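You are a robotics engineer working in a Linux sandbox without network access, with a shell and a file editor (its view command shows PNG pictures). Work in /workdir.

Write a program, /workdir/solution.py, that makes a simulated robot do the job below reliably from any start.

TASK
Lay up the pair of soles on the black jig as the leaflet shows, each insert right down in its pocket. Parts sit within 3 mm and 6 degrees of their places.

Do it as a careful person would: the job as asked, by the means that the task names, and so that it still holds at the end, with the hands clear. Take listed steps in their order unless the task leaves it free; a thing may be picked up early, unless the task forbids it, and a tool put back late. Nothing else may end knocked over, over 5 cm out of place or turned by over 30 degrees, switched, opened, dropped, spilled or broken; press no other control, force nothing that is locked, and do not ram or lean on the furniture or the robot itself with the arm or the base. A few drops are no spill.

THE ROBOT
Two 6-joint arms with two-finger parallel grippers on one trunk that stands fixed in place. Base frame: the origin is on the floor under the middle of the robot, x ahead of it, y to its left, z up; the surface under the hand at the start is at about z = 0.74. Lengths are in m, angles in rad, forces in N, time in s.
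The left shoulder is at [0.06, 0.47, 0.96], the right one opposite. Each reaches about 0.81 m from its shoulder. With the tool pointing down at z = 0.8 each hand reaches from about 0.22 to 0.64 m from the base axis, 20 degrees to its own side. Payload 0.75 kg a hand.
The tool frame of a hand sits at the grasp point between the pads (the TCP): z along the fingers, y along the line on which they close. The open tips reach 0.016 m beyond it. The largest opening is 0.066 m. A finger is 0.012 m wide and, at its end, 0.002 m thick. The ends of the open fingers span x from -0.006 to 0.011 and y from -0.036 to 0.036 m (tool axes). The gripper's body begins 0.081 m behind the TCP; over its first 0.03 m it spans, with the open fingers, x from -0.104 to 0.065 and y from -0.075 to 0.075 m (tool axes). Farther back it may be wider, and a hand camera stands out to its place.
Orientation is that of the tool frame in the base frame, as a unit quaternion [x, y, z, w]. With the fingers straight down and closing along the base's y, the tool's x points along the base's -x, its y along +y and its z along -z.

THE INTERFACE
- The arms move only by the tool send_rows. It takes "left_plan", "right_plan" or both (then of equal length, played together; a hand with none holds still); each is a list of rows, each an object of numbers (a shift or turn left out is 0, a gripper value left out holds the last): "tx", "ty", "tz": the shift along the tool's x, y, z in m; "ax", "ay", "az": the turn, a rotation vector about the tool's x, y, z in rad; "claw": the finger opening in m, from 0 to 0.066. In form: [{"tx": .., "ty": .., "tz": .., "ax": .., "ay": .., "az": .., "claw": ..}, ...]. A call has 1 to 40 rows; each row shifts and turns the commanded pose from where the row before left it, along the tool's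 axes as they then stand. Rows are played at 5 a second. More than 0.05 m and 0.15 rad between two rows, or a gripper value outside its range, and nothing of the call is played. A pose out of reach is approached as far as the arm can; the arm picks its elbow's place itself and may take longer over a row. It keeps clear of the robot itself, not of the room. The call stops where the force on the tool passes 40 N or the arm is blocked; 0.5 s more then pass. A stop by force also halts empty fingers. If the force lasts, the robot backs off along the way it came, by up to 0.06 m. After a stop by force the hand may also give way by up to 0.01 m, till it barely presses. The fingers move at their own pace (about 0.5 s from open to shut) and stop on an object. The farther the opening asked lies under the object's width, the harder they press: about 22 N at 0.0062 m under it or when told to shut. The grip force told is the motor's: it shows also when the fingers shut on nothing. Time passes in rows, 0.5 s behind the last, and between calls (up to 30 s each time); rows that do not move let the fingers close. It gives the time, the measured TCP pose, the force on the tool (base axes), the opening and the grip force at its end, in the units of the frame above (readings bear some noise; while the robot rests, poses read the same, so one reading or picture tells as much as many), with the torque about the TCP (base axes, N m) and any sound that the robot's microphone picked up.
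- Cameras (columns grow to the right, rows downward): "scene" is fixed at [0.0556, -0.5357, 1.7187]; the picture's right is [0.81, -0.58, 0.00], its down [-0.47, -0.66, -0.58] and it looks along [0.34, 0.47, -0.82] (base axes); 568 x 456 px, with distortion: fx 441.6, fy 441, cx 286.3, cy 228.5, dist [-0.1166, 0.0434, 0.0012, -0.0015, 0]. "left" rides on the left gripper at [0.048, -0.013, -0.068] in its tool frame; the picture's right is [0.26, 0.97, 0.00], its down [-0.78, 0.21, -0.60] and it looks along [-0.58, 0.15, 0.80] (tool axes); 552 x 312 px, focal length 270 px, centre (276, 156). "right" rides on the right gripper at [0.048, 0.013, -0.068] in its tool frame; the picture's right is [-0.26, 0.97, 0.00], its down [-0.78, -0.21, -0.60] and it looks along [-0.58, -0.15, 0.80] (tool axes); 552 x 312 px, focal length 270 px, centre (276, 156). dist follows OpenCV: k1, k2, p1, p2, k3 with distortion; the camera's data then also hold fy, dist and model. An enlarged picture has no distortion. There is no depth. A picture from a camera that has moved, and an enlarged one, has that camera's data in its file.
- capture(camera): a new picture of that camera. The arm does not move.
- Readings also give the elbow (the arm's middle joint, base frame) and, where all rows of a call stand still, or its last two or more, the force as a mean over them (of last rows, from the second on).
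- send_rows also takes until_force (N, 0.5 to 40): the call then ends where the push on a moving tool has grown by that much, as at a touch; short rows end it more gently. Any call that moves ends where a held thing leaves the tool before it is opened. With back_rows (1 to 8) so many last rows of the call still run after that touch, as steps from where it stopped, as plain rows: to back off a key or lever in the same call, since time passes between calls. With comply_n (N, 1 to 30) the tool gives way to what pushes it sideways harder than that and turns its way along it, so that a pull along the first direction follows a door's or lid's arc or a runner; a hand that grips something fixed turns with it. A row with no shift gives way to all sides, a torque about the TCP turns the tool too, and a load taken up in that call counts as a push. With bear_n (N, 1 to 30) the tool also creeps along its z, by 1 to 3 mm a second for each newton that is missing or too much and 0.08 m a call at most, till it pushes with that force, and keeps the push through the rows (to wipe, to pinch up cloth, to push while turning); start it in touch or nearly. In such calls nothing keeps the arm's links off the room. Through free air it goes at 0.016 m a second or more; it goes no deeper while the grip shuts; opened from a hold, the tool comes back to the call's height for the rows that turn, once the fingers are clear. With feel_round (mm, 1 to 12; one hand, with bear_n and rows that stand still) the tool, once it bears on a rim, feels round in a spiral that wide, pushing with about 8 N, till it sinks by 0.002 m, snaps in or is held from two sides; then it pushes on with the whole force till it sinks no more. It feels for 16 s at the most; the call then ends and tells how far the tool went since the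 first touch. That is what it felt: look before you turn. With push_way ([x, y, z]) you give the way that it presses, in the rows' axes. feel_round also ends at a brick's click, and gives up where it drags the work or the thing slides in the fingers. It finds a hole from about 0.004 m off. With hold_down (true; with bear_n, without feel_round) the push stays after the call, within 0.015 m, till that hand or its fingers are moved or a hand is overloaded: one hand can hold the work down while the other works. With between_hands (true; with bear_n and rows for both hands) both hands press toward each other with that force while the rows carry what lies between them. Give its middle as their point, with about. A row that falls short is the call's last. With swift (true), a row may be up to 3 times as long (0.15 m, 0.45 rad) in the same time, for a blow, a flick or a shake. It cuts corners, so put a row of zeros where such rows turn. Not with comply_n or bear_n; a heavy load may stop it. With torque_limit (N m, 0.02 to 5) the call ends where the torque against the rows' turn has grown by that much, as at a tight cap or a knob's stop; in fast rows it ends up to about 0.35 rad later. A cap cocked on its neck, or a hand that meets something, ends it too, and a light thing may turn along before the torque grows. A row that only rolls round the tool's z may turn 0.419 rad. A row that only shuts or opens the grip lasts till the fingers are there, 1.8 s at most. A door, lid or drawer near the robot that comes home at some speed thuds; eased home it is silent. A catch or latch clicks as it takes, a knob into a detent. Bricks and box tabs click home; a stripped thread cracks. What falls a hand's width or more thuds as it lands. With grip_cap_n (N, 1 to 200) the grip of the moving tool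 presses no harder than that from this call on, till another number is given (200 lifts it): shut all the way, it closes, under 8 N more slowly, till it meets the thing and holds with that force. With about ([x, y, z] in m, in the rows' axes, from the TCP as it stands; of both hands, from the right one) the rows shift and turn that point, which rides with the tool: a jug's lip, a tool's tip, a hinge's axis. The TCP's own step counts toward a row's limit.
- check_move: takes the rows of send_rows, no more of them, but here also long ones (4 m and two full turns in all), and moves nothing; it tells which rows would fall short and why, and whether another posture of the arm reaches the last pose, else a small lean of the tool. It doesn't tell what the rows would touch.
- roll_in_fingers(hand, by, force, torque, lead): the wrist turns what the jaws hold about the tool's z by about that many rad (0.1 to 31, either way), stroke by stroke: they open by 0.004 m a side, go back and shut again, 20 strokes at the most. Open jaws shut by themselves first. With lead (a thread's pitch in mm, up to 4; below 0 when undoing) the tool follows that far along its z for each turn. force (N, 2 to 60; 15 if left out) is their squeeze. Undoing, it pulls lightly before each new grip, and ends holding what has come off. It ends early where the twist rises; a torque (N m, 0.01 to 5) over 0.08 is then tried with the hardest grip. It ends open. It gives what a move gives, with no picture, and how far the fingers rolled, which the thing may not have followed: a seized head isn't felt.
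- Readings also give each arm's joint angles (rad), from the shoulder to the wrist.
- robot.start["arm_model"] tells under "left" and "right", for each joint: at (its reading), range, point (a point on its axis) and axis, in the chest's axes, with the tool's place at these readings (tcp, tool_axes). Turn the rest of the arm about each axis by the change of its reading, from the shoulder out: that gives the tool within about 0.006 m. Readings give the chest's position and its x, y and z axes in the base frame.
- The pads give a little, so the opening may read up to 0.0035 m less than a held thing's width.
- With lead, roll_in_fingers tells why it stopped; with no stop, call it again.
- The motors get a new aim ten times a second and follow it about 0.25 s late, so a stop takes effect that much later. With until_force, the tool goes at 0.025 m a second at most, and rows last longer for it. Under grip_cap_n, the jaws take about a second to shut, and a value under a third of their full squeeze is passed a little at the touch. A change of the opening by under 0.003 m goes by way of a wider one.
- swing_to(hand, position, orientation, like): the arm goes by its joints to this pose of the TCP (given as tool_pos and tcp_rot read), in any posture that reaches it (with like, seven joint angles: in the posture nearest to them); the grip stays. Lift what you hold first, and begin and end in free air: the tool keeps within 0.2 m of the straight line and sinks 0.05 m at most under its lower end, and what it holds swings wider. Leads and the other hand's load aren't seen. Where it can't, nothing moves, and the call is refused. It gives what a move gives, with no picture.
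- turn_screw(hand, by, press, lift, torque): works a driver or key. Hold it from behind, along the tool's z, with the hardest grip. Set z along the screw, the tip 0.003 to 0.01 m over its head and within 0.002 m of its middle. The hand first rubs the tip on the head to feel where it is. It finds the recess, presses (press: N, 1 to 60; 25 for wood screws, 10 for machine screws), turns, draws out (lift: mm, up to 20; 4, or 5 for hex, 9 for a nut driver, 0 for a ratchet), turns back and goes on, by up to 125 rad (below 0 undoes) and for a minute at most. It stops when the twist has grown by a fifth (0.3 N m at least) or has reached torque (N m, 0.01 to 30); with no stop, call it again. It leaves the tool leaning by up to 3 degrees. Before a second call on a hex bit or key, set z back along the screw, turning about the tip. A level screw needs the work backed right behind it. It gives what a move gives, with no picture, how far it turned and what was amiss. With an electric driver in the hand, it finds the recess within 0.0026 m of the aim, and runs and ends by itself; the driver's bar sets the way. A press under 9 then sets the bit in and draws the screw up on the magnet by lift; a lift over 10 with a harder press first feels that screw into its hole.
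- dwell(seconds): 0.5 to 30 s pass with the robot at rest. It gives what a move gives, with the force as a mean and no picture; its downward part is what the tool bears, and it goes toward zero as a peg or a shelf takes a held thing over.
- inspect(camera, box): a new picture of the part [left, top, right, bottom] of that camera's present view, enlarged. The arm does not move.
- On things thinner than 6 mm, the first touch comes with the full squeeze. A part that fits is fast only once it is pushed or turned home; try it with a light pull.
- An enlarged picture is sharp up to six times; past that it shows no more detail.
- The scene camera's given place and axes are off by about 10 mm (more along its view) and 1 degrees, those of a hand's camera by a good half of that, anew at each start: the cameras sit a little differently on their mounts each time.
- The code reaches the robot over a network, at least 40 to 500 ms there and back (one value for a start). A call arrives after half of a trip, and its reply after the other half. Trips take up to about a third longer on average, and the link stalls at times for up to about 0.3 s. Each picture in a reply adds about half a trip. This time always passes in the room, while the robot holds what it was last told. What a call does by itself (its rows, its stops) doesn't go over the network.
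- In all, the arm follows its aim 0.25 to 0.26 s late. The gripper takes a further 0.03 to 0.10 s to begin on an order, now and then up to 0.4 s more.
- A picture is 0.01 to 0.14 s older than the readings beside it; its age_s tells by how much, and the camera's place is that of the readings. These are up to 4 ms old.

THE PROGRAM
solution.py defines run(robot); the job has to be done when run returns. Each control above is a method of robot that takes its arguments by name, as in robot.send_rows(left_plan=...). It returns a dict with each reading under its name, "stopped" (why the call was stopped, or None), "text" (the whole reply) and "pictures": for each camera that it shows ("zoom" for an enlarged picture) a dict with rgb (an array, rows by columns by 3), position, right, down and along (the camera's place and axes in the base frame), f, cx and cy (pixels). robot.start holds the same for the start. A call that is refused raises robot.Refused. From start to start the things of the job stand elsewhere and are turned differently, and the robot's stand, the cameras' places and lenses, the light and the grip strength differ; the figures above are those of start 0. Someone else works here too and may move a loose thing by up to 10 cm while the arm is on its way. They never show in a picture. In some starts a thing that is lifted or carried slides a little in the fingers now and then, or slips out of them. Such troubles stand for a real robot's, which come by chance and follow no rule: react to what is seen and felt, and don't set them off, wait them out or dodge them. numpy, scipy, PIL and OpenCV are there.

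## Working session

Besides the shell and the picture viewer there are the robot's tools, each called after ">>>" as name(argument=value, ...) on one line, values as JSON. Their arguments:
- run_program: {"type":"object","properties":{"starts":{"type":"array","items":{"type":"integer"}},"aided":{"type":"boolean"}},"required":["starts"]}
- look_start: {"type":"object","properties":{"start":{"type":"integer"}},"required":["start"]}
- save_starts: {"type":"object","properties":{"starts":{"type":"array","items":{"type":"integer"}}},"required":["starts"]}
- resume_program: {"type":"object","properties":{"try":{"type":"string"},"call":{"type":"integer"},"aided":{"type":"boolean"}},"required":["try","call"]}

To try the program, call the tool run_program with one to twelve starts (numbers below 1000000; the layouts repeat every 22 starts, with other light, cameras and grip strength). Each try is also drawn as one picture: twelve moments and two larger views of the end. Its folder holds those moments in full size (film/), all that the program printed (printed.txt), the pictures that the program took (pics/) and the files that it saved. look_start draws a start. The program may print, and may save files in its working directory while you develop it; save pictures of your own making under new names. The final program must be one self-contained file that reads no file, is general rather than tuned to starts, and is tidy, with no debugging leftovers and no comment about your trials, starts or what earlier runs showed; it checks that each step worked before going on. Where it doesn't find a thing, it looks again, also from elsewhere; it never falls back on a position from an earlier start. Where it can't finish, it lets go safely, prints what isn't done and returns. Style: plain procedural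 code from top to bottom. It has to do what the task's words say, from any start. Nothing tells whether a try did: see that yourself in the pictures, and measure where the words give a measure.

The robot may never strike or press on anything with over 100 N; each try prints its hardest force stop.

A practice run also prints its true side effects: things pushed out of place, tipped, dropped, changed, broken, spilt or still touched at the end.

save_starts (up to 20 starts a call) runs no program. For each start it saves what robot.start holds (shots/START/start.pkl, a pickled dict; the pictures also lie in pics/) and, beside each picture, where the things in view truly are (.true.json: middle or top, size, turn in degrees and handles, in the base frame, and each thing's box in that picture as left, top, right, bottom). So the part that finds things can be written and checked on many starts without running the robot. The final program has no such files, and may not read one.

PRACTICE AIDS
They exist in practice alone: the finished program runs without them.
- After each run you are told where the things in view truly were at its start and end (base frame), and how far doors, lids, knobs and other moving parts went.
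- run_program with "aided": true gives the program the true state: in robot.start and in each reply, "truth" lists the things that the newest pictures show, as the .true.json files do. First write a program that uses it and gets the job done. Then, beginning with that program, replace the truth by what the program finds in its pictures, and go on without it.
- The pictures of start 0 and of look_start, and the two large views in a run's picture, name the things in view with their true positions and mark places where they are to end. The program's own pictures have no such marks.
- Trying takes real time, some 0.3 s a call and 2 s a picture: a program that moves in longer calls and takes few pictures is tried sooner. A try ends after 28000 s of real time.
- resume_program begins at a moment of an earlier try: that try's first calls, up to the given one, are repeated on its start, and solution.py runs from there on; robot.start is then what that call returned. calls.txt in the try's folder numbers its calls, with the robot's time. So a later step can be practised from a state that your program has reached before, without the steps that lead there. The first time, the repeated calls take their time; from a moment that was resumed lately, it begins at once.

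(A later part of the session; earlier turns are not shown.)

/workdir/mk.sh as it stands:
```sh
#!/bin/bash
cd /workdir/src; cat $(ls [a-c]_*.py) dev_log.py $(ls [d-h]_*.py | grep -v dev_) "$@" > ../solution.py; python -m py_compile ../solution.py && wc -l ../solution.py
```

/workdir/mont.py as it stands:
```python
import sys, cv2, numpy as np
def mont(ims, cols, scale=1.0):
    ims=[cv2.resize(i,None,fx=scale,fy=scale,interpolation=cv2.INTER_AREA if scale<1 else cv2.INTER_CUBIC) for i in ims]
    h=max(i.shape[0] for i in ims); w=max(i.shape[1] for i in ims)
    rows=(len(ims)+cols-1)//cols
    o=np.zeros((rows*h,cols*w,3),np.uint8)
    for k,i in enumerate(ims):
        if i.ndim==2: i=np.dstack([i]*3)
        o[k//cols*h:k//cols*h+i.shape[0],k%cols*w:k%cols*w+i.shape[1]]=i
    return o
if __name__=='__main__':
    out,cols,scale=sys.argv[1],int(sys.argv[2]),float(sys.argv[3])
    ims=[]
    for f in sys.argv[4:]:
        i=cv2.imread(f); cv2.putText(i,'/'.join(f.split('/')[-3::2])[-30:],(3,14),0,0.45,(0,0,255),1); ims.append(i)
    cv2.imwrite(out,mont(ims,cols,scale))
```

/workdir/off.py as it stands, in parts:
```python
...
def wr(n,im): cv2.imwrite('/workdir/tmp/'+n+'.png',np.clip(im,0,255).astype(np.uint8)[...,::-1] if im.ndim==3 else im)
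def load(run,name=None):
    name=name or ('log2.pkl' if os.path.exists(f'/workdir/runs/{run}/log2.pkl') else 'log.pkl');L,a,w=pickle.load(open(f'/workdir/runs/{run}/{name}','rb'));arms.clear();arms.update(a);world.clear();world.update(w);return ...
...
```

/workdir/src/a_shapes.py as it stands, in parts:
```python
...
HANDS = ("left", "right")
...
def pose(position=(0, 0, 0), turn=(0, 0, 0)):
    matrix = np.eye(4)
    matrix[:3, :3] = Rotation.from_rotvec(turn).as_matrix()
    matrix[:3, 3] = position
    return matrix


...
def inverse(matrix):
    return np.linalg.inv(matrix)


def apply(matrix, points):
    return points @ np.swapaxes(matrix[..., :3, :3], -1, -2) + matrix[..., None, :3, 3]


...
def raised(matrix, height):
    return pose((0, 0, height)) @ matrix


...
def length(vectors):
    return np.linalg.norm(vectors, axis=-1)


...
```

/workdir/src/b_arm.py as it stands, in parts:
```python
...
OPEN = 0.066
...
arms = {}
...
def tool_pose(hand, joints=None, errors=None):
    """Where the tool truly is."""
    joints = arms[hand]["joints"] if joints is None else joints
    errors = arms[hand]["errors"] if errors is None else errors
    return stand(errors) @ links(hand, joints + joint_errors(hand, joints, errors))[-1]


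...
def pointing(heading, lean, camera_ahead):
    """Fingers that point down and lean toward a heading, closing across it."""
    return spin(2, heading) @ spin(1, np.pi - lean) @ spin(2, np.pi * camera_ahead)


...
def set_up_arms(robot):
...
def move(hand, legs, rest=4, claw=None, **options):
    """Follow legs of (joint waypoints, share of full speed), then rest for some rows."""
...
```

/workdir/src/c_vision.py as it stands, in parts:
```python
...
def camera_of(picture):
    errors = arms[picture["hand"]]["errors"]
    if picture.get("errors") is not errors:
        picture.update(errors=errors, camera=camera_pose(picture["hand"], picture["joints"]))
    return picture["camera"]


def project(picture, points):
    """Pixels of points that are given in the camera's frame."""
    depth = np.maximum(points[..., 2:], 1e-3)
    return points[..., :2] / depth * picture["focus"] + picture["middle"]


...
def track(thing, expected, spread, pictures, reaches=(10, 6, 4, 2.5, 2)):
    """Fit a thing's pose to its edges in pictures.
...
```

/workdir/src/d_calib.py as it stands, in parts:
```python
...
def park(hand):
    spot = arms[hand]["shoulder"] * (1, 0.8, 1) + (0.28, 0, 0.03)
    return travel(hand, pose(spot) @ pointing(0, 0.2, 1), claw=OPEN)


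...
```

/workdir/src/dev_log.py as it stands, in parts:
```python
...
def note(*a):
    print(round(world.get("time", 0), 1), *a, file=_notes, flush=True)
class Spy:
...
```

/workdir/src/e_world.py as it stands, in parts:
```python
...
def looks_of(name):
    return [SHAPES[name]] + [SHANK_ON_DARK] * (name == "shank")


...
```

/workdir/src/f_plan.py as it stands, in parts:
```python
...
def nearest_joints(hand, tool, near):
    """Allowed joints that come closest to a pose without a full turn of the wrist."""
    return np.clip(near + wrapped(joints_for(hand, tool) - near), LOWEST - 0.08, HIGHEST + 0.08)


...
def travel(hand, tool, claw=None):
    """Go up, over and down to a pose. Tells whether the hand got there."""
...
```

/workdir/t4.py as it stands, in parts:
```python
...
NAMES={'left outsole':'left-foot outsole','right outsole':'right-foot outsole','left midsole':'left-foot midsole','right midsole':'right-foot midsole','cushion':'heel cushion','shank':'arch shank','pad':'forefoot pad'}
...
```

```bash
cd /workdir && cat src/dev_log.py src/x3.py off.py t4.py t6.py; ls runs runs/013_start0 | head -60
```

```text
import pickle as _pickle, time as _time
np.set_printoptions(precision=4, suppress=True, linewidth=200)
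LOG = []
TRUTH = {}
_notes = open("notes.txt", "w")
def note(*a):
    print(round(world.get("time", 0), 1), *a, file=_notes, flush=True)
class Spy:
    def __init__(self, robot):
        self.robot, self.start, self.Refused, self.n = robot, robot.start, robot.Refused, 0
    def __getattr__(self, name):
        def call(**kw):
            r = getattr(self.robot, name)(**kw)
            self.n += 1
            if "time_s" in r: world["time"] = r["time_s"]; world["reply"] = r
            if "truth" in r: world["truth"] = r["truth"]
            if r.get("stopped") or "short" in r["text"]: note("CALL", self.n, name, r["stopped"], r["text"][:200].replace("\n", " "))
            return r
        return call
_photo = photo
def photo(hand):
    p = _photo(hand)
    p.update(n=world["robot"].n, tag=world.get("tag"), truth=world.get("truth"), load=arms[hand]["load"] and dict(arms[hand]["load"]), parts=[dict(q) for q in world.get("parts", [])])
    LOG.append(p)
    return p
def dump(name="log.pkl"):
    _pickle.dump((LOG, arms, {k: v for k, v in world.items() if k != "robot"}), open(name, "wb"))


def checkpoint(label):
    note("CHECKPOINT", world["robot"].n, label)
    _pickle.dump((arms, {k: v for k, v in world.items() if k != "robot"}), open(f"state{world['robot'].n}.pkl", "wb"))
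def restore(robot, path):
    a, w = _pickle.load(open(path, "rb")); arms.update(a); world.update(w); world["robot"] = robot
    robot.n = int(path.split("state")[-1][:-4])
def truth_of(part):
    names = {"cushion": "heel cushion", "shank": "arch shank", "pad": "forefoot pad"}
    name = names.get(part["name"]) or part["name"].replace(" ", "-foot ")
    T = [t for t in world.get("truth") or [] if t["name"] == name]
    if not T: return None
    t = min(T, key=lambda t: length(np.subtract(t["centre"][:2], part["pose"][:2, 3])))
    return {k: t.get(k) for k in ("centre", "yaw", "tilt", "foot_top_z")}


def get_ready(robot):
    set_up_arms(robot)
    for hand in HANDS: park(hand)
    overview, close_ups, sightings = [], [], []
    for hand in HANDS:
        world["tag"] = "survey"
        pictures = survey(hand)
        world["tag"] = "jig"
        close_ups += calibrate(hand, pictures, sightings)
        note_table_colour(hand, pictures)
        overview += pictures
        park(hand)
    find_parts(overview, close_ups)
    map_ground(overview)


def carry(part, foot, set_aside=False):
    for attempt in range(6):
        if part["pose"] is None: return False
        base, offset = seat_of(part["name"], foot) if not set_aside else (None, pose((-0.02, -0.06 * FEET[foot], 0.03)))
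        step = plan(part, (base["pose"] if base else world["jig"]) @ offset, set_aside)
        if not step: return False
        grip, start, end, last = step
        hand = grip["hand"]
        for other in HANDS:
            if other != hand and world.get("busy") == other: park(other)
        world["busy"] = hand
        if not take(part, grip, start): continue
        done = insert(part, hand, foot, end) if last else lay_down(part, hand, end)
        if done and (last or set_aside):
            world["tag"] = "check"
            pictures = [photo(hand)]
            tool = tool_pose(hand)
            move(hand, [([nearest_joints(hand, pose((*aside(hand, tool, 0.04), 0.04)) @ tool, arms[hand]["joints"])], 0.6)], claw=OPEN, rest=2)
            pictures.append(photo(hand))
            seen = look_at(part, pictures, part["pose"])
            if seen is not None: part["pose"] = seen
            note("RESULT", part["name"], foot, truth_of(part))
            return True


def run(robot):
    robot = Spy(robot)
    try:
        get_ready(robot)
        checkpoint("ready")
        for part in lying_parts():
            if part["name"] == "shank" and part["pose"][2, 3] > TABLE + 0.008:
                carry(part, "left" if part["pose"][1, 3] > -0.05 else "right", True)
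        for kind in TIP_HEIGHT:
            for foot, side in FEET.items():
                checkpoint(foot + " " + kind)
                options = [p for p in lying_parts() if p["name"] in (kind, f"{foot} {kind}") and not p["place"]]
                part = min(options, key=lambda p: p["pose"][1, 3] * side)
                if not carry(part, foot): return
                part["place"] = foot
        park(world["busy"])
    finally:
        dump()
import pickle,glob,sys,os
import numpy as np
np.set_printoptions(precision=4, suppress=True, linewidth=200)
for _f in sorted(glob.glob('/workdir/src/[a-h]_*.py')):
    if 'dev' not in _f: exec(compile(open(_f).read(),_f,'exec'))
from mont import mont
def note(*a): print(*a)
def wr(n,im): cv2.imwrite('/workdir/tmp/'+n+'.png',np.clip(im,0,255).astype(np.uint8)[...,::-1] if im.ndim==3 else im)
def load(run,name=None):
    name=name or ('log2.pkl' if os.path.exists(f'/workdir/runs/{run}/log2.pkl') else 'log.pkl');L,a,w=pickle.load(open(f'/workdir/runs/{run}/{name}','rb'));arms.clear();arms.update(a);world.clear();world.update(w);return L
def draw(p,things=(),s=1,text=None):
    im=cv2.resize(p['rgb'],None,fx=s,fy=s,interpolation=cv2.INTER_CUBIC)
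    for (th,T),col in zip(things,itertools.cycle([(255,0,0),(255,0,255),(255,255,0),(0,255,255)])):
        ic=inverse(camera_of(p))@T;pts,_,_,v,g=match_edges(th,ic,p,clear_view(p),2)
        for u in (project(p,apply(ic,pts))[v]+.5)*s-.5: cv2.circle(im,tuple(np.round(u*16).astype(int)),14,col,-1,cv2.LINE_AA,4)
    cv2.putText(im,text or f"{p.get('n')} {p.get('tag')}",(3,18),0,.6,(255,0,0),2)
    return im
from off import *
import time
NAMES={'left outsole':'left-foot outsole','right outsole':'right-foot outsole','left midsole':'left-foot midsole','right midsole':'right-foot midsole','cushion':'heel cushion','shank':'arch shank','pad':'forefoot pad'}
def truths(L):
    T=[]
    for p in L:
        for t in p['truth'] or []:
            if not any(u['name']==t['name'] and np.linalg.norm(np.subtract(u['centre'],t['centre']))<.004 for u in T): T.append(t)
    return T
def colour(th,T,P):
    pts=np.c_[th['outline']*.6,th['height']];o=[]
    for p in P:
        px=project(p,apply(inverse(camera_of(p))@T,pts))[None];ok=sample(clear_view(p),px)[0]>.5
        o.append(sample(p['rgb'],px)[0][ok])
    return np.median(np.vstack(o),axis=0)
if __name__=='__main__':
  for s in map(int,sys.argv[1:]):
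    L=load(f'009_start{s}');P=[p for p in L if p['tag']=='survey'];T=truths(L)
    for k,nm in NAMES.items():
        th=SHAPES[k];t=time.time()
        C=candidates(th,P,BENCH,TABLE,.002 if ' ' not in k else .004,4 if ' ' not in k else 2)
        if k=='shank':
            j=world['jig'][:2,3];C+=candidates(th,P,(j[0]-.13,j[0]+.13,j[1]-.12,j[1]+.12),TABLE+.012,.002,3)
        t=time.time()-t
        for sc,g in C:
            f=track(th,g,np.array((.02,.02,.003,.05,.05,.3)),P,(4,3,2))
            tt=min([u for u in T if u['name']==nm],key=lambda u:np.linalg.norm(np.subtract(u['centre'][:2],f['pose'][:2,3])))
            d=(f['pose'][:2,3]-tt['centre'][:2])*1000
            print(s,k,f"{t:.1f}s sc{sc:.2f} fit{f['fit']:.2f} seen{f['seen']:.1f}",d.round(0),round(np.degrees(yaw_of(f['pose']))),round(tt['yaw']) if np.abs(d).max()<25 else '--',colour(th,f['pose'],P))
from off import *
from t4 import truths,NAMES
import time
ims=[]
for s in map(int,sys.argv[1:]):
    L=load(f'009_start{s}');P=[p for p in L if p['tag']=='survey'];T=truths(L);world['parts']=[]
    for h in HANDS: note_table_colour(h,[p for p in P if p['hand']==h])
    for k,nm in list(NAMES.items())[5:6]:
        t=time.time()
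        C=search(k,P,(.22,.7,-.58,.52),TABLE)
        if k=='shank': C+=search(k,L,jig_box(),JIG_TOP)
        C.sort(key=lambda c:-c[0]);o=''
        for i,(sc,g) in enumerate(C[:5 if k=='shank' else 3 if k in INSERTS else 2]):
            tt=min([u for u in T if u['name']==nm],key=lambda u:np.linalg.norm(np.subtract(u['centre'][:2],g[:2,3])))
            d=np.linalg.norm(g[:2,3]-tt['centre'][:2])*1000;o+=f' | {sc:.2f} {"ok"+str(T.index(tt)) if d<20 else g[:3,3].round(2)}'
        print(s,k,round(time.time()-t,1),o)
runs:
002_start0
003_start0
004_start0
005_start0
005_start4
006_start0
006_start4
006_start6
006_start7
007_start10
008_start0
008_start10
008_start4
009_start0
009_start1
009_start10
009_start2
009_start3
009_start5
009_start8
009_start9
010_start0
010_start3
011_start0
012_start0
013_start0

runs/013_start0:
calls.txt
film
film.png
log.pkl
notes.txt
pics
printed.txt
solution.py
state162.pkl
state188.pkl
state221.pkl
state270.pkl
state325.pkl
state368.pkl
state70.pkl
state88.pkl
```

View /workdir/runs/013_start0/film.png

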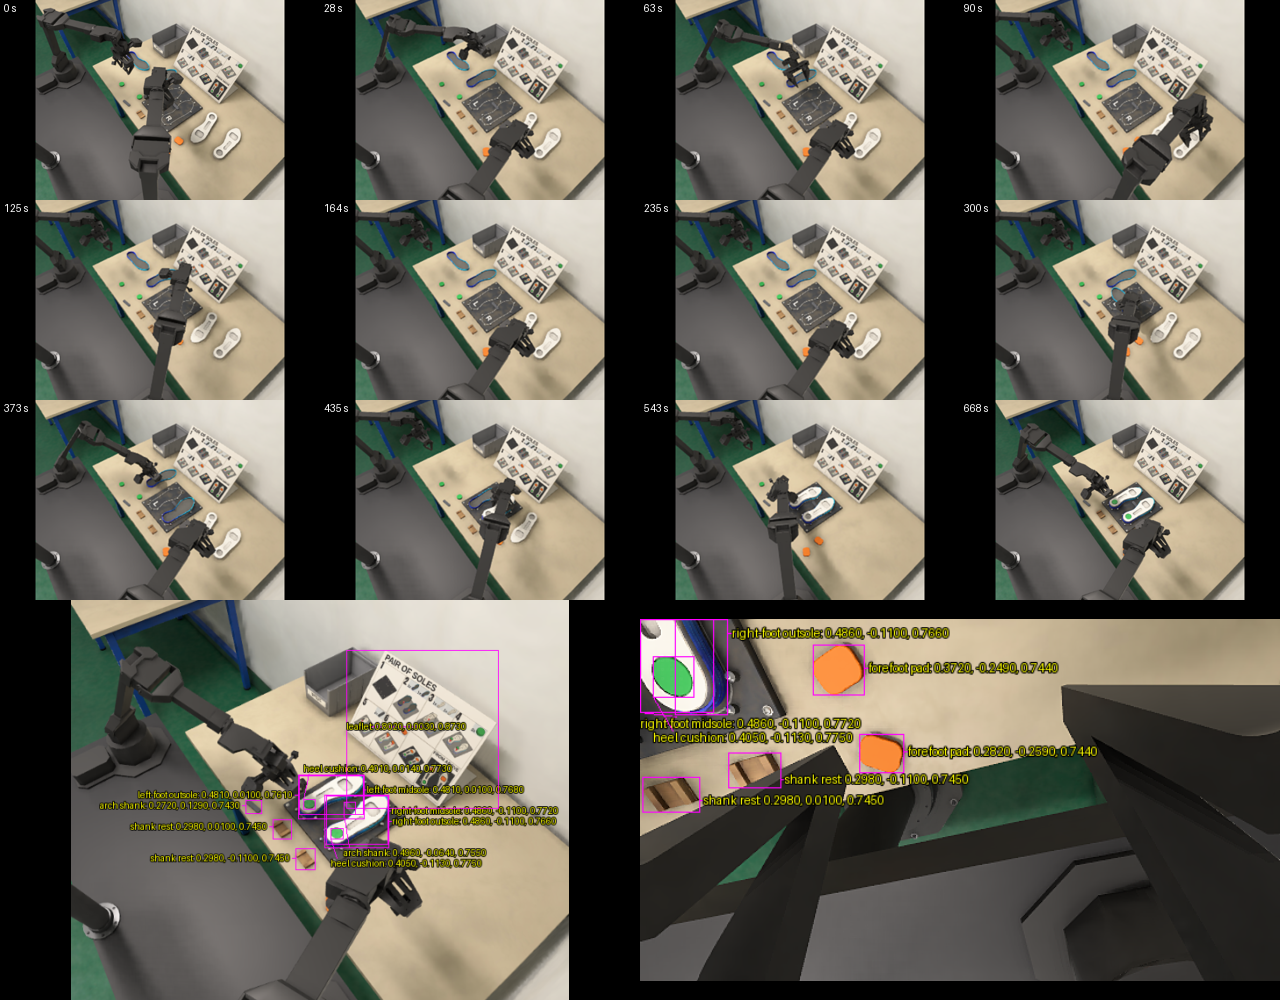

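```bash
cd /workdir && cat runs/013_start0/notes.txt | cut -c1-190 | head -150; head -80 runs/013_start0/calls.txt | tail -16
```

```text
74.3 calibrated left 9 0.23144786268182205
153.4 calibrated right 9 0.21657989085060847
165.2 likeliest left outsole [0.71, 0.46, 0.12] [0.5626 0.158  0.7391]
165.2 likeliest right outsole [0.66, 0.1, -0.05] [0.5225 0.3888 0.7389]
165.2 likeliest left midsole [0.82, 0.43, 0.17] [ 0.53   -0.2764  0.7402]
165.2 likeliest right midsole [0.85, 0.56, 0.16] [ 0.5693 -0.4199  0.7392]
165.2 likeliest cushion [0.91, 0.86, 0.36] [0.326 0.274 0.74 ]
165.2 likeliest shank [0.83, 0.82, 0.46] [0.274 0.128 0.74 ]
165.2 likeliest pad [0.95, 0.82, 0.41] [ 0.282 -0.26   0.74 ]
165.2 likeliest cushion [0.86, 0.36, 0.35] [0.362 0.116 0.74 ]
165.2 likeliest shank [0.82, 0.46, 0.46] [ 0.4901 -0.0674  0.752 ]
165.2 likeliest pad [0.82, 0.41, 0.39] [ 0.372 -0.25   0.74 ]
165.2 CHECKPOINT 70 ready
165.2 plan shank right cost 5.6 take 0.0 lean 0.42 False [ 0.35 -0.32  0.74] 3.14
199.2   look shank 1 fit 0.98 seen 1.00 [ -2.4094   0.3394  -4.255  192.7237   9.8326 -32.6582]
201.1   look shank 2 fit 0.86 seen 2.00 [-0.1372  0.7427  1.3768 59.4275  3.0137  0.5295]
207.7   blocked [1.2653 1.28   3.5818]
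210.1 plan shank right cost 12.6 take 7.0 lean 0.52 False [ 0.35 -0.32  0.74] 3.14
213.0   look shank 1 fit 1.00 seen 0.67 [  0.5132   0.4422  -0.971  128.8649 -15.4182   5.2074]
214.8   look shank 2 fit 0.84 seen 1.67 [ -0.219    2.6192  -0.7434 326.486   13.7334  -8.4401]
222.3 CALL 86 send_rows None time_s: 222.3 left_tool_pos: [0.3285, 0.3748, 0.9898] left_tcp_rot: [0.997, -0.02, 0.072, -0.001] left_ft_force: [-0.3, -0.8, -0.2] left_torque: [0.01, 0.04, 0.0
223.3 CALL 87 send_rows None time_s: 223.3 left_tool_pos: [0.3285, 0.3748, 0.9898] left_tcp_rot: [0.997, -0.02, 0.072, -0.001] left_ft_force: [0.4, 0.0, 0.5] left_torque: [-0.04, -0.04, 0.01
223.3   blocked [-36.9496 -19.1425  32.1831]
225.3 plan shank left cost inf take inf lean 0.15 True [ 0.4616 -0.1112  0.77  ] -0.01
225.3 CHECKPOINT 88 right outsole
225.3 plan right outsole left cost 5.9 take 0.0 lean 0.61 False [ 0.4421 -0.0014  0.752 ] 1.31
240.3   look right outsole 1 fit 0.96 seen 0.85 [ 0.6328 -0.6991 -1.5933  0.8309 -0.6393  3.2685]
242.1   look right outsole 2 fit 0.97 seen 1.49 [ 0.0775  0.0186 -0.154   0.001   0.0708 -0.3933]
246.8   blocked [-1.2052  0.8868 -3.3462]
248.8 plan right outsole left cost 5.8 take 0.0 lean 0.61 False [ 0.4421 -0.0014  0.752 ] 1.31
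251.6   look right outsole 1 fit 0.97 seen 0.76 [ 0.1105 -0.1334  0.15   -0.0004 -0.0916 -2.2881]
253.4   look right outsole 2 fit 0.96 seen 1.40 [ 0.034   0.1102 -0.2947  0.0457  0.0707 -0.6231]
259.2   gripped [ 0.5935  0.4814 -0.3101] width 56.8 of 56.4
268.4   held fit 0.88 seen 0.38 [  0.4972   1.8423  -0.586   -8.0794  -1.9603 -10.0857]
275.6 plan right outsole right cost 0.0 take 0.0 lean 0.42 True [ 0.4816 -0.1114  0.752 ] -0.01
293.7   look right outsole 1 fit 0.94 seen 0.42 [ 1.4091 -1.247   0.7652  0.0017  0.0525 39.0882]
295.5   look right outsole 2 fit 0.89 seen 0.96 [-0.0445  0.0253 -0.0141 -0.0156  0.1925 -1.8291]
301.2   gripped [0.6284 1.5613 1.1236] width 56.9 of 56.4
314.7   held fit 0.98 seen 0.37 [ 0.7338  0.3002 -0.1536 -3.084   5.7177 12.0742]
314.7   seat fit 0.87 seen 0.09 [ 0.0801  0.5164  0.1492  0.4836 -0.2371  0.7714]
316.9   held fit 0.98 seen 0.37 [ 0.0092  0.0062 -0.0618 -0.1382  1.4874  0.0936]
316.9   seat fit 0.90 seen 0.16 [ 0.0395  0.586   0.0977  0.6168 -0.0624  0.4827]
321.0   over [ 1.3571  1.8742 14.006  -1.8472 -7.6266  2.8361]
322.4   entry [ 1.2556  3.8195 11.6696  8.5138 -4.2052  2.9746]
324.0   in [ 1.4362  1.9854  4.523  14.3327 -7.4398  1.6473] depth 0.0 tips 5.7
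325.4   in [ 1.5871  1.6211  3.4889 -1.1889 -9.1873  6.5056] depth 0.0 tips 5.7
331.7   over [ 1.4067 -1.0621 13.1147 -0.2272 -1.7684 -3.0064]
333.1   entry [-0.4751  0.3358  8.4851 -0.9948 -2.2404 -1.3391]
334.7   in [-0.209   0.6124  3.2322 -1.7579 -4.7367  0.2704] depth 0.0 tips 5.7
335.9   in [ 0.9261  2.1262  3.0016  7.2819 -5.1325  6.2797] depth 0.0 tips 5.7
342.1   over [-1.5682 -0.4778 12.816  -5.7058  2.906   4.0547]
343.3   entry [-0.042   1.674   9.3347  6.9026 -2.515   0.3899]
344.9   in [ 1.8094  2.6794  3.4035  3.1729 -8.8625  5.4317] depth 0.0 tips 5.7
346.3   in [ 2.0059  2.6814  3.4017  3.1886 -8.8449  5.4406] depth 0.0 tips 5.7
352.5   over [-0.2806 -0.3684 11.986   1.858   2.5273 -2.5431]
353.7   entry [-0.6497  0.4468  9.5412 -1.9216 -4.1856  2.5535]
355.3   in [  1.1211   2.976    5.5515  10.8647 -11.7621   7.033 ] depth 0.0 tips 5.7
356.8   in [ 1.3718  3.264   5.0599  7.412  -4.8154  6.4743] depth 0.0 tips 5.7
362.8   look right outsole 2 fit 0.96 seen 1.11 [  5.1617   2.8924   5.1274  45.9921 -28.0125   4.2482]
362.8 RESULT right outsole right {'centre': [0.486, -0.108, 0.766], 'yaw': 0.0, 'tilt': 4, 'foot_top_z': [0.751, 0.782]}
362.8 CHECKPOINT 162 left outsole
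362.8 plan left outsole left cost 0.0 take 0.0 lean 0.42 True [0.4825 0.0086 0.752 ] -0.01
368.9   look left outsole 1 fit 1.00 seen 0.67 [ 0.4225 -0.1495  0.7416  0.2069 -0.6244  3.5248]
370.8   look left outsole 2 fit 0.98 seen 1.27 [-0.1024  0.0656 -0.1082  0.0715  0.1961 -0.4029]
378.3   gripped [-0.936  -0.9768 -0.3276] width 56.9 of 56.4
382.9   held fit 0.94 seen 0.40 [ 1.1052 -1.6527 -0.4566 -3.6347  3.7503 -3.2366]
382.9   seat fit 0.89 seen 0.20 [ 0.2991 -0.3353 -0.4057 -1.7735  0.5628  0.8481]
385.3   held fit 0.98 seen 0.40 [-0.0839 -0.0082 -0.1297  3.6525  3.0159 -0.7942]
385.3   seat fit 0.84 seen 0.35 [-0.3004 -0.121  -0.3379 -2.9031 -1.1144  2.2224]
389.8   over [ 0.4202 -0.2212 13.4712 -0.5338 -2.9237  2.3209]
391.0   entry [-0.9081 -1.4697  8.9992 -3.9671  1.1278 -0.4493]
392.6   in [-0.6131 -2.114   4.9889 -6.2012 -8.2532 -1.3821] depth 0.0 tips 3.7
394.0   in [ 0.161  -2.3682  1.3543  0.6179 -8.2657 -4.0077] depth 0.0 tips 3.7
398.6   look left outsole 2 fit 0.94 seen 1.14 [-1.3962 -0.5484  0.4167  3.0336  1.574  -3.7558]
398.6 RESULT left outsole left {'centre': [0.48, 0.01, 0.761], 'yaw': 0.0, 'tilt': 0, 'foot_top_z': [0.752, 0.771]}
398.6 CHECKPOINT 188 right midsole
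398.6 plan right midsole right cost 0.2 take 0.0 lean 0.30 True [ 0.4868 -0.1081  0.7605] -0.0
408.4   look right midsole 1 fit 1.00 seen 0.65 [ 0.2435  0.0272  0.291   0.3781 -1.4121  1.2176]
410.2   look right midsole 2 fit 1.00 seen 1.39 [-0.0293 -0.1532  0.1966  0.0119  0.0079 -1.0075]
414.7   blocked [-3.0645  0.3027 -1.7299]
416.7 plan right midsole right cost 0.2 take 0.0 lean 0.30 True [ 0.4868 -0.1081  0.7605] -0.0
418.7   look right midsole 1 fit 1.00 seen 0.85 [ 0.0755  0.1632  0.1534  0.1066 -0.2252 -0.9181]
420.5   look right midsole 2 fit 1.00 seen 1.59 [ 0.0353 -0.2895 -0.4476 -0.0904 -0.3211 -0.3594]
426.2   gripped [-0.5583  0.0409  0.137 ] width 49.9 of 49.2
431.3   held fit 0.92 seen 0.41 [ 0.6483 -0.9088  0.7384  2.5221 -3.5     7.4758]
431.3   seat fit 1.00 seen 0.04 [ 0.5166 -0.4074  0.115   0.0995  0.1226  0.4639]
433.7   held fit 0.94 seen 0.41 [-0.0218 -0.0298  0.0425 -1.5124  1.3278  0.3394]
433.7   seat fit 1.00 seen 0.04 [ 0.1943 -0.0439  0.0157 -0.0021  0.0217  0.2844]
438.0   over [ 2.7828  2.4431 18.0669  3.3669 -7.0009 -2.226 ]
439.4   entry [ 0.7457  0.6801 12.3515  2.4914 -5.0075  3.2575]
441.0   in [-0.6741  0.3335  2.855   3.3158 -1.1491  6.4561] depth 1.4 tips 9.2
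442.2   in [-0.1093 -0.0976  0.8503  2.6289  4.732   0.5993] depth 1.4 tips 9.2
446.5   look right midsole 2 fit 0.99 seen 1.16 [-0.4896 -0.6365  0.211  21.807  -1.9463 -4.5704]
446.5 RESULT right midsole right {'centre': [0.486, -0.109, 0.772], 'yaw': 0.0, 'tilt': 4, 'foot_top_z': [0.755, 0.789]}
446.5 CHECKPOINT 221 left midsole
446.5 plan left midsole right cost 5.1 take 0.0 lean 0.10 False [ 0.53 -0.26  0.74] -0.26
450.4   look left midsole 1 fit 1.00 seen 0.45 [-0.2947  0.1864 -0.8248 -1.0149  0.8907 -3.2121]
452.2   look left midsole 2 fit 1.00 seen 0.97 [-0.0864 -0.0133 -0.0459  0.0588 -0.1317 -0.6267]
457.9   gripped [-0.0596  0.2427  0.4908] width 50.0 of 49.2
466.8   held fit 0.83 seen 0.48 [ 0.9832  0.8771 -0.9728  6.0465 50.6373 -4.1547]
474.6 plan left midsole right cost 0.1 take 0.0 lean 0.52 True [0.4808 0.008  0.7554] -0.01
476.8   look left midsole 1 fit 1.00 seen 0.70 [ 1.2167 -0.1316 -0.6994  0.0019 -0.0811  4.5595]
478.6   look left midsole 2 fit 1.00 seen 1.32 [ 0.1054  0.1076 -0.1355  0.1176 -0.048  -0.2655]
484.3   blocked [2.3449 1.6476 1.4826]
486.5 plan left midsole right cost 0.1 take 0.0 lean 0.52 True [0.4808 0.008  0.7554] -0.01
488.3   look left midsole 1 fit 1.00 seen 0.70 [-0.2422 -0.1263  0.3055 -0.0934  0.0048  0.4631]
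490.1   look left midsole 2 fit 1.00 seen 1.30 [-0.0947 -0.0191  0.2351  0.0568 -0.0861 -0.0469]
495.8   gripped [ 0.4499  0.0767 -0.9259] width 49.7 of 49.2
500.5   held fit 0.83 seen 0.45 [ -0.5096   2.2129   0.8576  14.1075 -10.0381 -13.5744]
500.5   seat fit 1.00 seen 0.17 [ 0.1836  0.95    0.0351 -0.1522  0.4207 -6.7751]
502.9   held fit 0.92 seen 0.45 [-0.0682  0.1312 -0.2404  4.383   1.2007  0.5463]
502.9   seat fit 1.00 seen 0.17 [ 0.0357  0.0372 -0.0282 -0.146   0.0931 -0.6178]
507.2   over [ 0.8953 -0.1891 13.6928  2.8243 -2.2311  5.2923]
508.4   entry [ 0.2398 -2.0456 12.3493 -1.1324  0.1482 -4.0119]
510.0   in [-1.5376 -0.1959  3.396  -5.2447  1.7689 -5.2287] depth 1.9 tips 8.7
511.2   in [ 0.6027  2.2183  3.2759  5.5686 -2.6021  1.5321] depth 1.9 tips 8.7
515.9   look left midsole 2 fit 0.99 seen 1.23 [ 2.3013  1.459   0.1497  0.4569 -1.1317  7.01  ]
515.9 RESULT left midsole left {'centre': [0.482, 0.012, 0.768], 'yaw': 0.0, 'tilt': 0, 'foot_top_z': [0.756, 0.779]}
515.9 CHECKPOINT 270 right cushion
515.9 plan cushion right cost 0.0 take 0.0 lean 0.52 True [ 0.4065 -0.1118  0.7692] -0.01
518.9   look cushion 1 fit 1.00 seen 1.00 [  0.7236   4.8864  -2.8055 224.7267 -38.4034  -6.7921]
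520.6   look cushion 2 fit 0.92 seen 2.00 [  1.0905  -0.2793   3.2815 -24.1266 -81.0857 208.1202]
530.0   gripped [ 1.437  -0.325   1.0984] width 0.0 of 34.0
533.9 plan cushion right cost 0.0 take 0.0 lean 0.42 True [ 0.4065 -0.1118  0.7692] -0.01
544.6   look cushion 1 fit 0.02 seen 0.96 [ 2.683   1.5463 -0.1868 -0.0706  0.1224 -0.0041]
544.6 likeliest cushion [0.58, 0.29, 0.27] [0.3665 0.1399 0.74  ]
544.6 plan cushion right cost 0.3 take 0.0 lean 0.61 True [ 0.4065 -0.1118  0.7692] -0.01
546.8   look cushion 1 fit 1.00 seen 1.00 [ 1.192  -2.6365 -5.3774 -0.0065 -0.0068 -0.0786]
548.6   look cushion 2 fit 1.00 seen 2.00 [  -0.3554    0.5228    5.2203    0.0209   -0.0115 -170.4078]
553.4   blocked [-2.5521 -1.6762 -4.6728]
555.7 plan cushion right cost 0.3 take 0.0 lean 0.61 True [ 0.4065 -0.1118  0.7692] -0.01
566.6   look cushion 1 fit 1.00 seen 1.00 [  0.751    2.574   -3.0511 194.3808 -70.0887 -12.0482]
568.4   look cushion 2 fit 1.00 seen 2.00 [ -0.2842  -1.1293   3.2792 -99.8696  50.9968  72.3904]
574.6   blocked [1.5019 1.5513 8.7221]
576.8 plan cushion right cost 0.1 take 0.0 lean 0.52 True [ 0.4065 -0.1118  0.7692] -0.01
578.8   look cushion 1 fit 0.92 seen 1.00 [  0.2075   1.9092  -2.7709 165.7625 -25.9552 -19.9803]
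580.6   look cushion 2 fit 0.95 seen 2.00 [  -0.0369   -0.327     3.5583  -28.2497    2.0669 -198.2943]
587.8   gripped [ 0.8082 -0.0503 -0.7201] width 33.1 of 34.0
593.5   held fit 0.94 seen 0.69 [ 0.4459 -0.336  -3.4379 -0.9918  4.6676 62.5029]
593.5   seat fit 1.00 seen 0.22 [-0.3245  0.3338  0.0538  0.262  -0.228   3.1143]
595.5   held fit 0.91 seen 0.71 [  0.3319   0.4648  -1.4163  -4.1572 -15.8802   0.0038]
595.5   seat fit 1.00 seen 0.37 [-0.0585  0.2173 -0.2412  0.7738 -0.0829 -1.8618]
599.7   over [ 1.0591  2.4366 15.1795  3.3313 -1.0889  6.0074]
601.1   entry [ 0.897   0.2242 10.5131  2.0243 -2.1031 -6.7968]
602.7   in [-1.8878 -0.2337  0.2211 -7.2065  1.9915  4.9638] depth 0.7 tips 9.9
607.9   look cushion 2 fit 0.96 seen 2.00 [   1.035    -0.0981   -1.3643  142.8572 -146.0692  216.3795]
607.9 RESULT cushion right {'centre': [0.405, -0.113, 0.775], 'yaw': 70.0, 'tilt': 4, 'foot_top_z': [0.767, 0.782]}
607.9 CHECKPOINT 325 left cushion
607.9 plan cushion left cost 0.0 take 0.0 lean 0.42 True [0.4032 0.0135 0.7665] -0.01
614.3   look cushion 1 fit 1.00 seen 1.00 [  -2.0274   -1.3192   -6.8942 -136.4001   41.2669   -0.3304]
65 149.3 s send_rows
66 149.4 s capture
67 153.4 s send_rows
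68 153.5 s capture
69 164.0 s send_rows
70 165.2 s send_rows
71 199.2 s send_rows
72 199.3 s capture
73 201.1 s send_rows
74 201.2 s capture
75 203.9 s send_rows
76 205.3 s send_rows
77 206.5 s send_rows
78 207.7 s send_rows
79 210.1 s send_rows
80 213.0 s send_rows
```

```bash
cd /workdir && cat mont.py && cat > t9.py <<'E'
from off import *
L=load('013_start0')
for i,p in enumerate(L):
    if p['tag'] not in('survey','jig'): print(i,p['n'],p['tag'],p['hand'],p['load'] and p['load']['name'],end=' | ')
E
python t9.py
```

```text
import sys, cv2, numpy as np
def mont(ims, cols, scale=1.0):
    ims=[cv2.resize(i,None,fx=scale,fy=scale,interpolation=cv2.INTER_AREA if scale<1 else cv2.INTER_CUBIC) for i in ims]
    h=max(i.shape[0] for i in ims); w=max(i.shape[1] for i in ims)
    rows=(len(ims)+cols-1)//cols
    o=np.zeros((rows*h,cols*w,3),np.uint8)
    for k,i in enumerate(ims):
        if i.ndim==2: i=np.dstack([i]*3)
        o[k//cols*h:k//cols*h+i.shape[0],k%cols*w:k%cols*w+i.shape[1]]=i
    return o
if __name__=='__main__':
    out,cols,scale=sys.argv[1],int(sys.argv[2]),float(sys.argv[3])
    ims=[]
    for f in sys.argv[4:]:
        i=cv2.imread(f); cv2.putText(i,'/'.join(f.split('/')[-3::2])[-30:],(3,14),0,0.45,(0,0,255),1); ims.append(i)
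    cv2.imwrite(out,mont(ims,cols,scale))
32 72 take far right None | 33 74 take near right None | 34 81 take far right None | 35 83 take near right None | 36 92 take far left None | 37 94 take near left None | 38 100 take far left None | 39 102 take near left None | 40 109 lay left right outsole | 41 118 take far right None | 42 120 take near right None | 43 128 insert right right outsole | 44 130 insert right right outsole | 45 160 check right None | 46 162 check right None | 47 165 take far left None | 48 167 take near left None | 49 175 insert left left outsole | 50 177 insert left left outsole | 51 186 check left None | 52 188 check left None | 53 191 take far right None | 54 193 take near right None | 55 199 take far right None | 56 201 take near right None | 57 208 insert right right midsole | 58 210 insert right right midsole | 59 219 check right None | 60 221 check right None | 61 223 take far right None | 62 225 take near right None | 63 232 lay right left midsole | 64 239 take far right None | 65 241 take near right None | 66 248 take far right None | 67 250 take near right None | 68 257 insert right left midsole | 69 259 insert right left midsole | 70 268 check right None | 71 270 check right None | 72 272 take far right None | 73 274 take near right None | 74 284 take far right None | 75 286 take far right None | 76 288 take near right None | 77 295 take far right None | 78 297 take near right None | 79 304 take far right None | 80 306 take near right None | 81 313 insert right cushion | 82 315 insert right cushion | 83 323 check right None | 84 325 check right None | 85 328 take far left None | 86 330 take near left None | 87 339 take far left None | 88 341 take near left None | 89 348 insert left cushion | 90 350 insert left cushion | 91 366 check left None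 | 92 368 check left None | 
```

```bash
cd /workdir && cat > t9.py <<'E'
from off import *
from t4 import NAMES
L=load('013_start0')
def crop(p,T,r=45,s=4):
    u=project(p,apply(inverse(camera_of(p))@T,np.array([[0,0,.005]])))[0]
    im=cv2.getRectSubPix(p['rgb'],(2*r,2*r),tuple(u))
    im=cv2.resize(im,None,fx=s,fy=s,interpolation=cv2.INTER_CUBIC);cv2.putText(im,str(p['n']),(3,18),0,.6,(255,0,0),2);return im
ims=[]
for i,nm in [(32,'shank'),(33,'shank'),(34,'shank'),(35,'shank'),(72,'cushion'),(73,'cushion'),(75,'cushion'),(76,'cushion'),(85,'cushion'),(86,'cushion'),(83,'cushion'),(92,'cushion')]:
    p=L[i];T=[t for t in p['truth'] if t['name']==NAMES[nm]]
    c=camera_of(p);t=min(T,key=lambda t:length(np.subtract(t['centre'],tool_pose(p['hand'],p['joints'])[:3,3])))
    print(i,t['centre'],t['yaw'],t.get('size'),c[:3,3])
    ims.append(crop(p,pose(np.subtract(t['centre'],(0,0,.004))),55,3))
wr('a',mont(ims,4))
E
python t9.py
```

```text
32 [0.49, -0.068, 0.755] 89.0 [0.06, 0.016, 0.006] [ 0.4743 -0.068   0.9352]
33 [0.49, -0.068, 0.755] 89.0 [0.06, 0.016, 0.006] [ 0.5028 -0.0693  0.8897]
34 [0.49, -0.068, 0.755] 89.0 [0.06, 0.016, 0.006] [ 0.4982 -0.0781  0.9105]
35 [0.49, -0.068, 0.755] 89.0 [0.06, 0.016, 0.006] [ 0.5249 -0.0758  0.8801]
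72 [0.359, 0.118, 0.746] 68.0 [0.034, 0.034, 0.012] [0.3883 0.0744 0.9256]
73 [0.359, 0.118, 0.746] 68.0 [0.034, 0.034, 0.012] [0.3665 0.1009 0.8801]
75 [0.367, 0.141, 0.746] 106.0 [0.034, 0.034, 0.012] [0.3502 0.1263 0.9266]
76 [0.367, 0.141, 0.746] 106.0 [0.034, 0.034, 0.012] [0.3832 0.1224 0.8816]
85 [0.321, 0.274, 0.746] -67.0 [0.034, 0.034, 0.012] [0.2934 0.3072 0.9402]
86 [0.321, 0.274, 0.746] -67.0 [0.034, 0.034, 0.012] [0.318  0.2881 0.8957]
83 [0.405, -0.113, 0.775] 70.0 [0.034, 0.034, 0.012] [ 0.3886 -0.1328  0.9119]
92 [0.401, 0.014, 0.773] -133.0 [0.034, 0.034, 0.012] [0.4104 0.0712 0.935 ]
```

View /workdir/tmp/a.png

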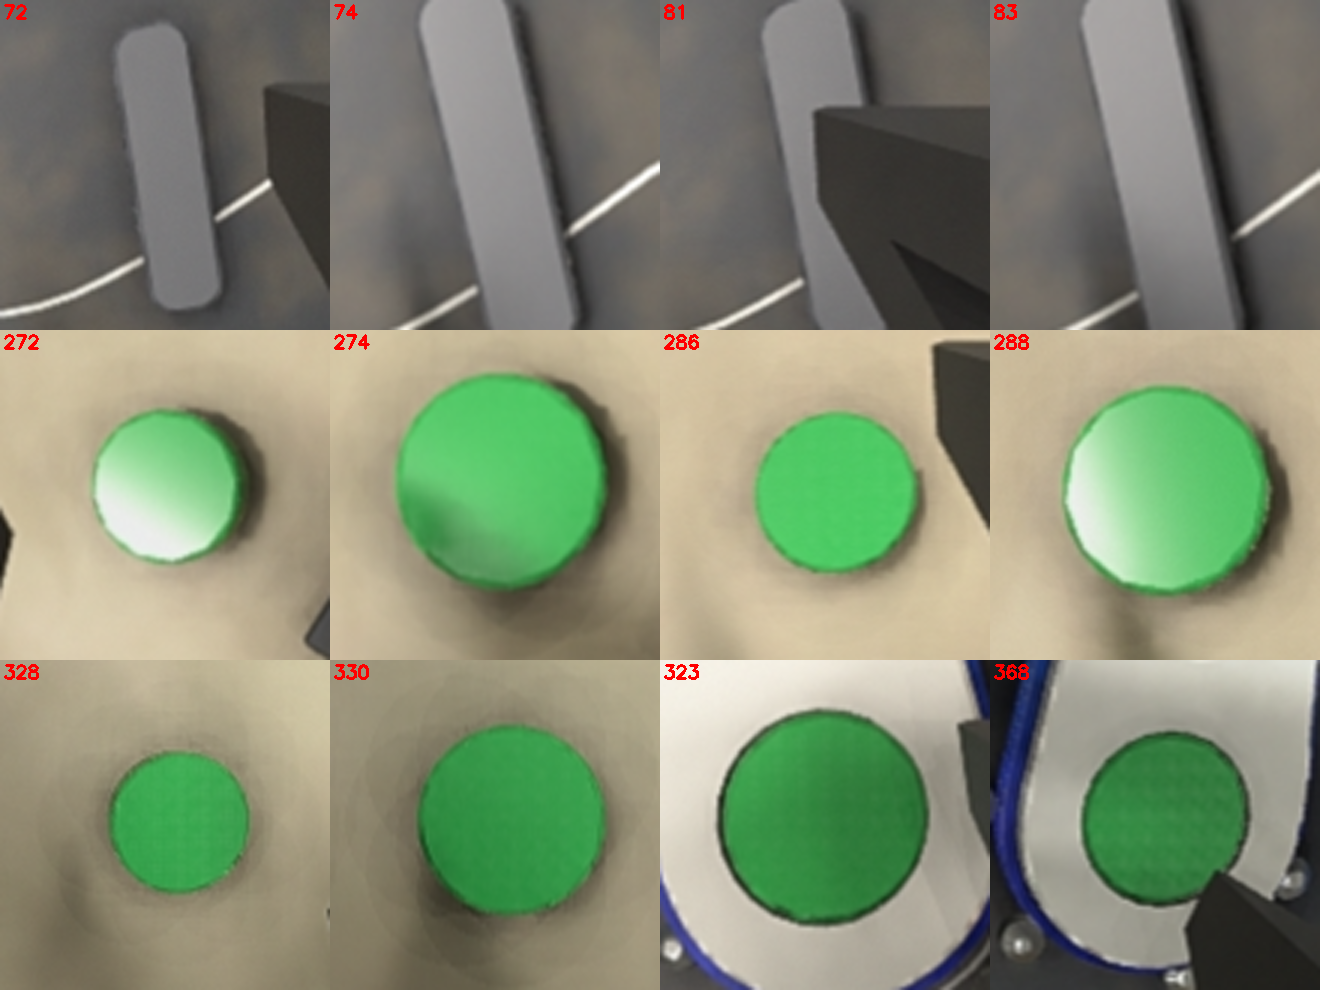

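```bash
cd /workdir && cat > t9.py <<'E'
from off import *
from t4 import NAMES
L=load('013_start0')
LEV=np.array((.02,.02,1e-5,1e-5,1e-5,.3))
def resid(th,p,f):
    pts,px,ac=f['matches'];seen=apply(inverse(camera_of(p))@f['pose'],pts)
    return np.sum((px-project(p,seen))*ac,axis=1)*seen[:,2]/p['focus']*1000,pts
for i,nm in [(32,'shank'),(33,'shank'),(34,'shank'),(35,'shank'),(72,'cushion'),(73,'cushion'),(75,'cushion'),(76,'cushion'),(77,'cushion'),(78,'cushion'),(79,'cushion'),(80,'cushion'),(85,'cushion'),(86,'cushion'),(87,'cushion'),(88,'cushion')]:
    p=L[i];T=[t for t in p['truth'] if t['name']==NAMES[nm]]
    t=min(T,key=lambda t:length(np.subtract(t['centre'],tool_pose(p['hand'],p['joints'])[:3,3])))
    g=pose(np.subtract(t['centre'],(0,0,t['size'][2]/2)),(0,0,np.radians(t['yaw'])))
    for th in looks_of(nm):
        f=track(th,g,LEV,[p],(14,10,6,4,3,3))
        r,pts=resid(th,p,f)
        ends=np.abs(pts[:,0])>.027
        print(i,nm,f"fit {f['fit']:.2f} seen {f['seen']:.2f}",(f['pose'][:2,3]*1000).round(1),t['centre'],f"grow {r.mean():.2f} sd {r.std():.2f}", f"ends {r[ends].mean():.2f}" if nm=='shank' else '')
E
python t9.py 2>&1 | grep -v Warn; sed -n 86,87p runs/013_start0/calls.txt; python - <<'E'
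import re
t=open('/workdir/runs/013_start0/notes.txt').read()
print(t[t.index('607.9 plan cushion left'):])
E
```

```text
32 shank fit 0.44 seen 1.00 [491.6 -71. ] [0.49, -0.068, 0.755] grow 0.02 sd 0.19 ends -0.03
32 shank fit 0.58 seen 1.00 [490.  -70.2] [0.49, -0.068, 0.755] grow -0.22 sd 0.12 ends -0.21
33 shank fit 0.50 seen 1.00 [491.8 -70.9] [0.49, -0.068, 0.755] grow 0.02 sd 0.20 ends -0.02
33 shank fit 0.52 seen 1.00 [490.4 -70.4] [0.49, -0.068, 0.755] grow -0.23 sd 0.23 ends -0.23
34 shank fit 0.24 seen 0.69 [491.1 -70.8] [0.49, -0.068, 0.755] grow 0.01 sd 0.29 ends -0.05
34 shank fit 0.75 seen 0.67 [491.4 -70.2] [0.49, -0.068, 0.755] grow -0.06 sd 0.17 ends -0.21
35 shank fit 0.46 seen 1.00 [491.5 -69.7] [0.49, -0.068, 0.755] grow 0.09 sd 0.24 ends -0.03
35 shank fit 0.62 seen 1.00 [490.9 -70.4] [0.49, -0.068, 0.755] grow -0.15 sd 0.23 ends -0.17
72 cushion fit 0.92 seen 1.00 [360.3 118.2] [0.359, 0.118, 0.746] grow 0.02 sd 0.35 
73 cushion fit 0.92 seen 1.00 [361.1 117.9] [0.359, 0.118, 0.746] grow 0.06 sd 0.07 
75 cushion fit 1.00 seen 1.00 [368.6 140.4] [0.367, 0.141, 0.746] grow 0.00 sd 0.08 
76 cushion fit 0.31 seen 1.00 [368.7 140.6] [0.367, 0.141, 0.746] grow 0.02 sd 0.08 
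77 cushion fit 0.88 seen 1.00 [368.2 141. ] [0.367, 0.141, 0.746] grow 0.06 sd 0.32 
78 cushion fit 1.00 seen 1.00 [368.7 140.6] [0.367, 0.141, 0.746] grow -0.00 sd 0.09 
79 cushion fit 0.85 seen 1.00 [368.2 141.1] [0.367, 0.141, 0.746] grow 0.02 sd 0.33 
80 cushion fit 1.00 seen 1.00 [368.8 140.5] [0.367, 0.141, 0.746] grow 0.05 sd 0.15 
85 cushion fit 1.00 seen 1.00 [324.5 273.4] [0.321, 0.274, 0.746] grow -0.00 sd 0.25 
86 cushion fit 1.00 seen 1.00 [324.1 273.9] [0.321, 0.274, 0.746] grow 0.00 sd 0.08 
87 cushion fit 0.83 seen 1.00 [336.9 265. ] [0.333, 0.266, 0.746] grow 0.08 sd 0.35 
88 cushion fit 0.25 seen 1.00 [336.5 264.9] [0.333, 0.266, 0.746] grow -0.05 sd 0.14 
86 222.3 s send_rows
87 223.3 s send_rows
607.9 plan cushion left cost 0.0 take 0.0 lean 0.42 True [0.4032 0.0135 0.7665] -0.01
614.3   look cushion 1 fit 1.00 seen 1.00 [  -2.0274   -1.3192   -6.8942 -136.4001   41.2669   -0.3304]
616.1   look cushion 2 fit 1.00 seen 2.00 [   0.0474    0.4836    6.6081  -27.8571   16.5826 -183.1228]
622.8   gripped [-0.4088  0.4838  0.7417] width 31.8 of 34.0
624.2 CALL 335 send_rows stopped in row 5 (left hand): the held thing left the tool; the commanded pose is now the measured one time_s: 624.2 left_tool_pos: [0.3236, 0.2818, 0.7734] left_tcp_rot: [0.882, 0.417, 0.219, -0.027] left_ft_force: [-1.7, 3.0, 5.4] left_torque: [0.2, -0.02, 0.2] left_width: 0.0 left_grip_force: 17.1 l
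627.2 plan cushion left cost 0.0 take 0.0 lean 0.42 True [0.4032 0.0135 0.7665] -0.01
629.1   look cushion 1 fit 0.79 seen 1.00 [ -2.1712 -16.2164  -9.2311 -15.4195 -11.0445   4.7083]
630.9   look cushion 2 fit 0.58 seen 2.00 [   0.1959    1.5592    6.2986   -2.8408   -6.6787 -236.4066]
637.5   gripped [-1.1525 -0.4285 -0.2509] width 32.4 of 34.0
642.7   held fit 0.86 seen 0.77 [  4.5281   0.7116  -1.0038  14.5513 -21.9027  -3.4695]
642.7   seat fit 1.00 seen 0.31 [ 0.4223 -0.7521  0.0384  0.3715 -0.543  -1.1911]
644.7   held fit 0.92 seen 0.77 [-0.1296 -0.2034 -0.6561 16.5556  6.0351 -1.426 ]
644.7   seat fit 0.98 seen 0.49 [-0.2938  0.3065  0.4722  1.2857  0.392  -2.2037]
648.9   over [-0.2942 -0.3269 13.9935 -5.2225 -4.3625 -0.3233]
650.3   entry [-0.5602  1.3337  9.2575  5.2163  1.6062 -0.235 ]
651.7   in [ 0.6388  0.3994  7.2167  2.1064 -0.275  -5.    ] depth 4.3 tips 6.3
652.9   in [ 1.2877 -1.0512  6.7125 -0.9117 -6.0702 -1.6252] depth 4.3 tips 6.3
658.9   over [  0.3323  -2.1824  16.2175 -10.7123  -6.4     -3.4238]
660.3   entry [-0.7628  0.3225  9.431  -2.0289  0.0733  4.365 ]
661.7   in [ 0.1771  0.51    8.3706  0.6533 -4.1529  0.7508] depth 4.3 tips 6.3
663.1   in [ 1.2392 -1.6363  4.793  -1.5236 -4.2551 -7.8868] depth 4.3 tips 6.3
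667.9   look cushion 2 fit 0.82 seen 1.85 [  -0.7315    0.33     -1.14     -1.9895   -0.0516 -379.5571]
667.9 RESULT cushion left {'centre': [0.401, 0.014, 0.773], 'yaw': -133.0, 'tilt': 0, 'foot_top_z': [0.767, 0.779]}
667.9 CHECKPOINT 368 right shank
667.9 plan shank left cost inf take inf lean 0.15 True [ 0.4677 -0.1174  0.773 ] -0.01
```

```bash
cd /workdir && cat > src/x4.py <<'E'


def run(robot):
    robot = Spy(robot)
    set_up_arms(robot)
    for hand in HANDS: park(hand)
    DATA = []
    for hand, side in (("left", 1), ("right", -1)):
        arm = arms[hand]
        for x, y, lean, heading in ((0.45, 0.01, 0.42, 0), (0.51, 0.01, 0.52, 0), (0.58, 0.01, 0.52, -1.57), (0.40, -0.11, 0.52, -0.9), (0.33, 0.27, 0.42, -0.5), (0.56, 0.3, 0.42, 0.8)):
            y = y if side > 0 else -0.1 - y if abs(y) < 0.2 else -y
            tool = pose((x, y, 0.81)) @ pointing(side * heading, lean, 1)
            if not travel(hand, raised(tool, 0.06), OPEN): continue
            goal = nearest_joints(hand, tool, arm["joints"])
            natural = goal - nearest_joints(hand, raised(tool, 0.01), goal)
            way = np.where(natural > 0, 1, -1)
            note(hand, x, y, lean, "goal", goal, "natural", natural * 1000)
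            for height, short in ((0.035, 0.025), (0.02, 0.008), (0.011, 0.002), (0.005, 0), (0, 0), (-0.005, 0), (-0.01, 0)):
                target = nearest_joints(hand, raised(tool, height), goal) - way * short
                move(hand, [([arm["aim"] + target - arm["joints"]], 0.15)], rest=2)
                err = (tool_pose(hand)[:3, 3] - raised(tool, height)[:3, 3]) * 1000
                note(f"  {height*1000:4.0f}", err.round(1), "over", (way * (arm["joints"] - target) * 1000).round(1), "lag", (way * (arm["aim"] - arm["joints"]) * 1000).round(1))
        park(hand)
E
./mk.sh x4.py
```

```text
1295 ../solution.py
```

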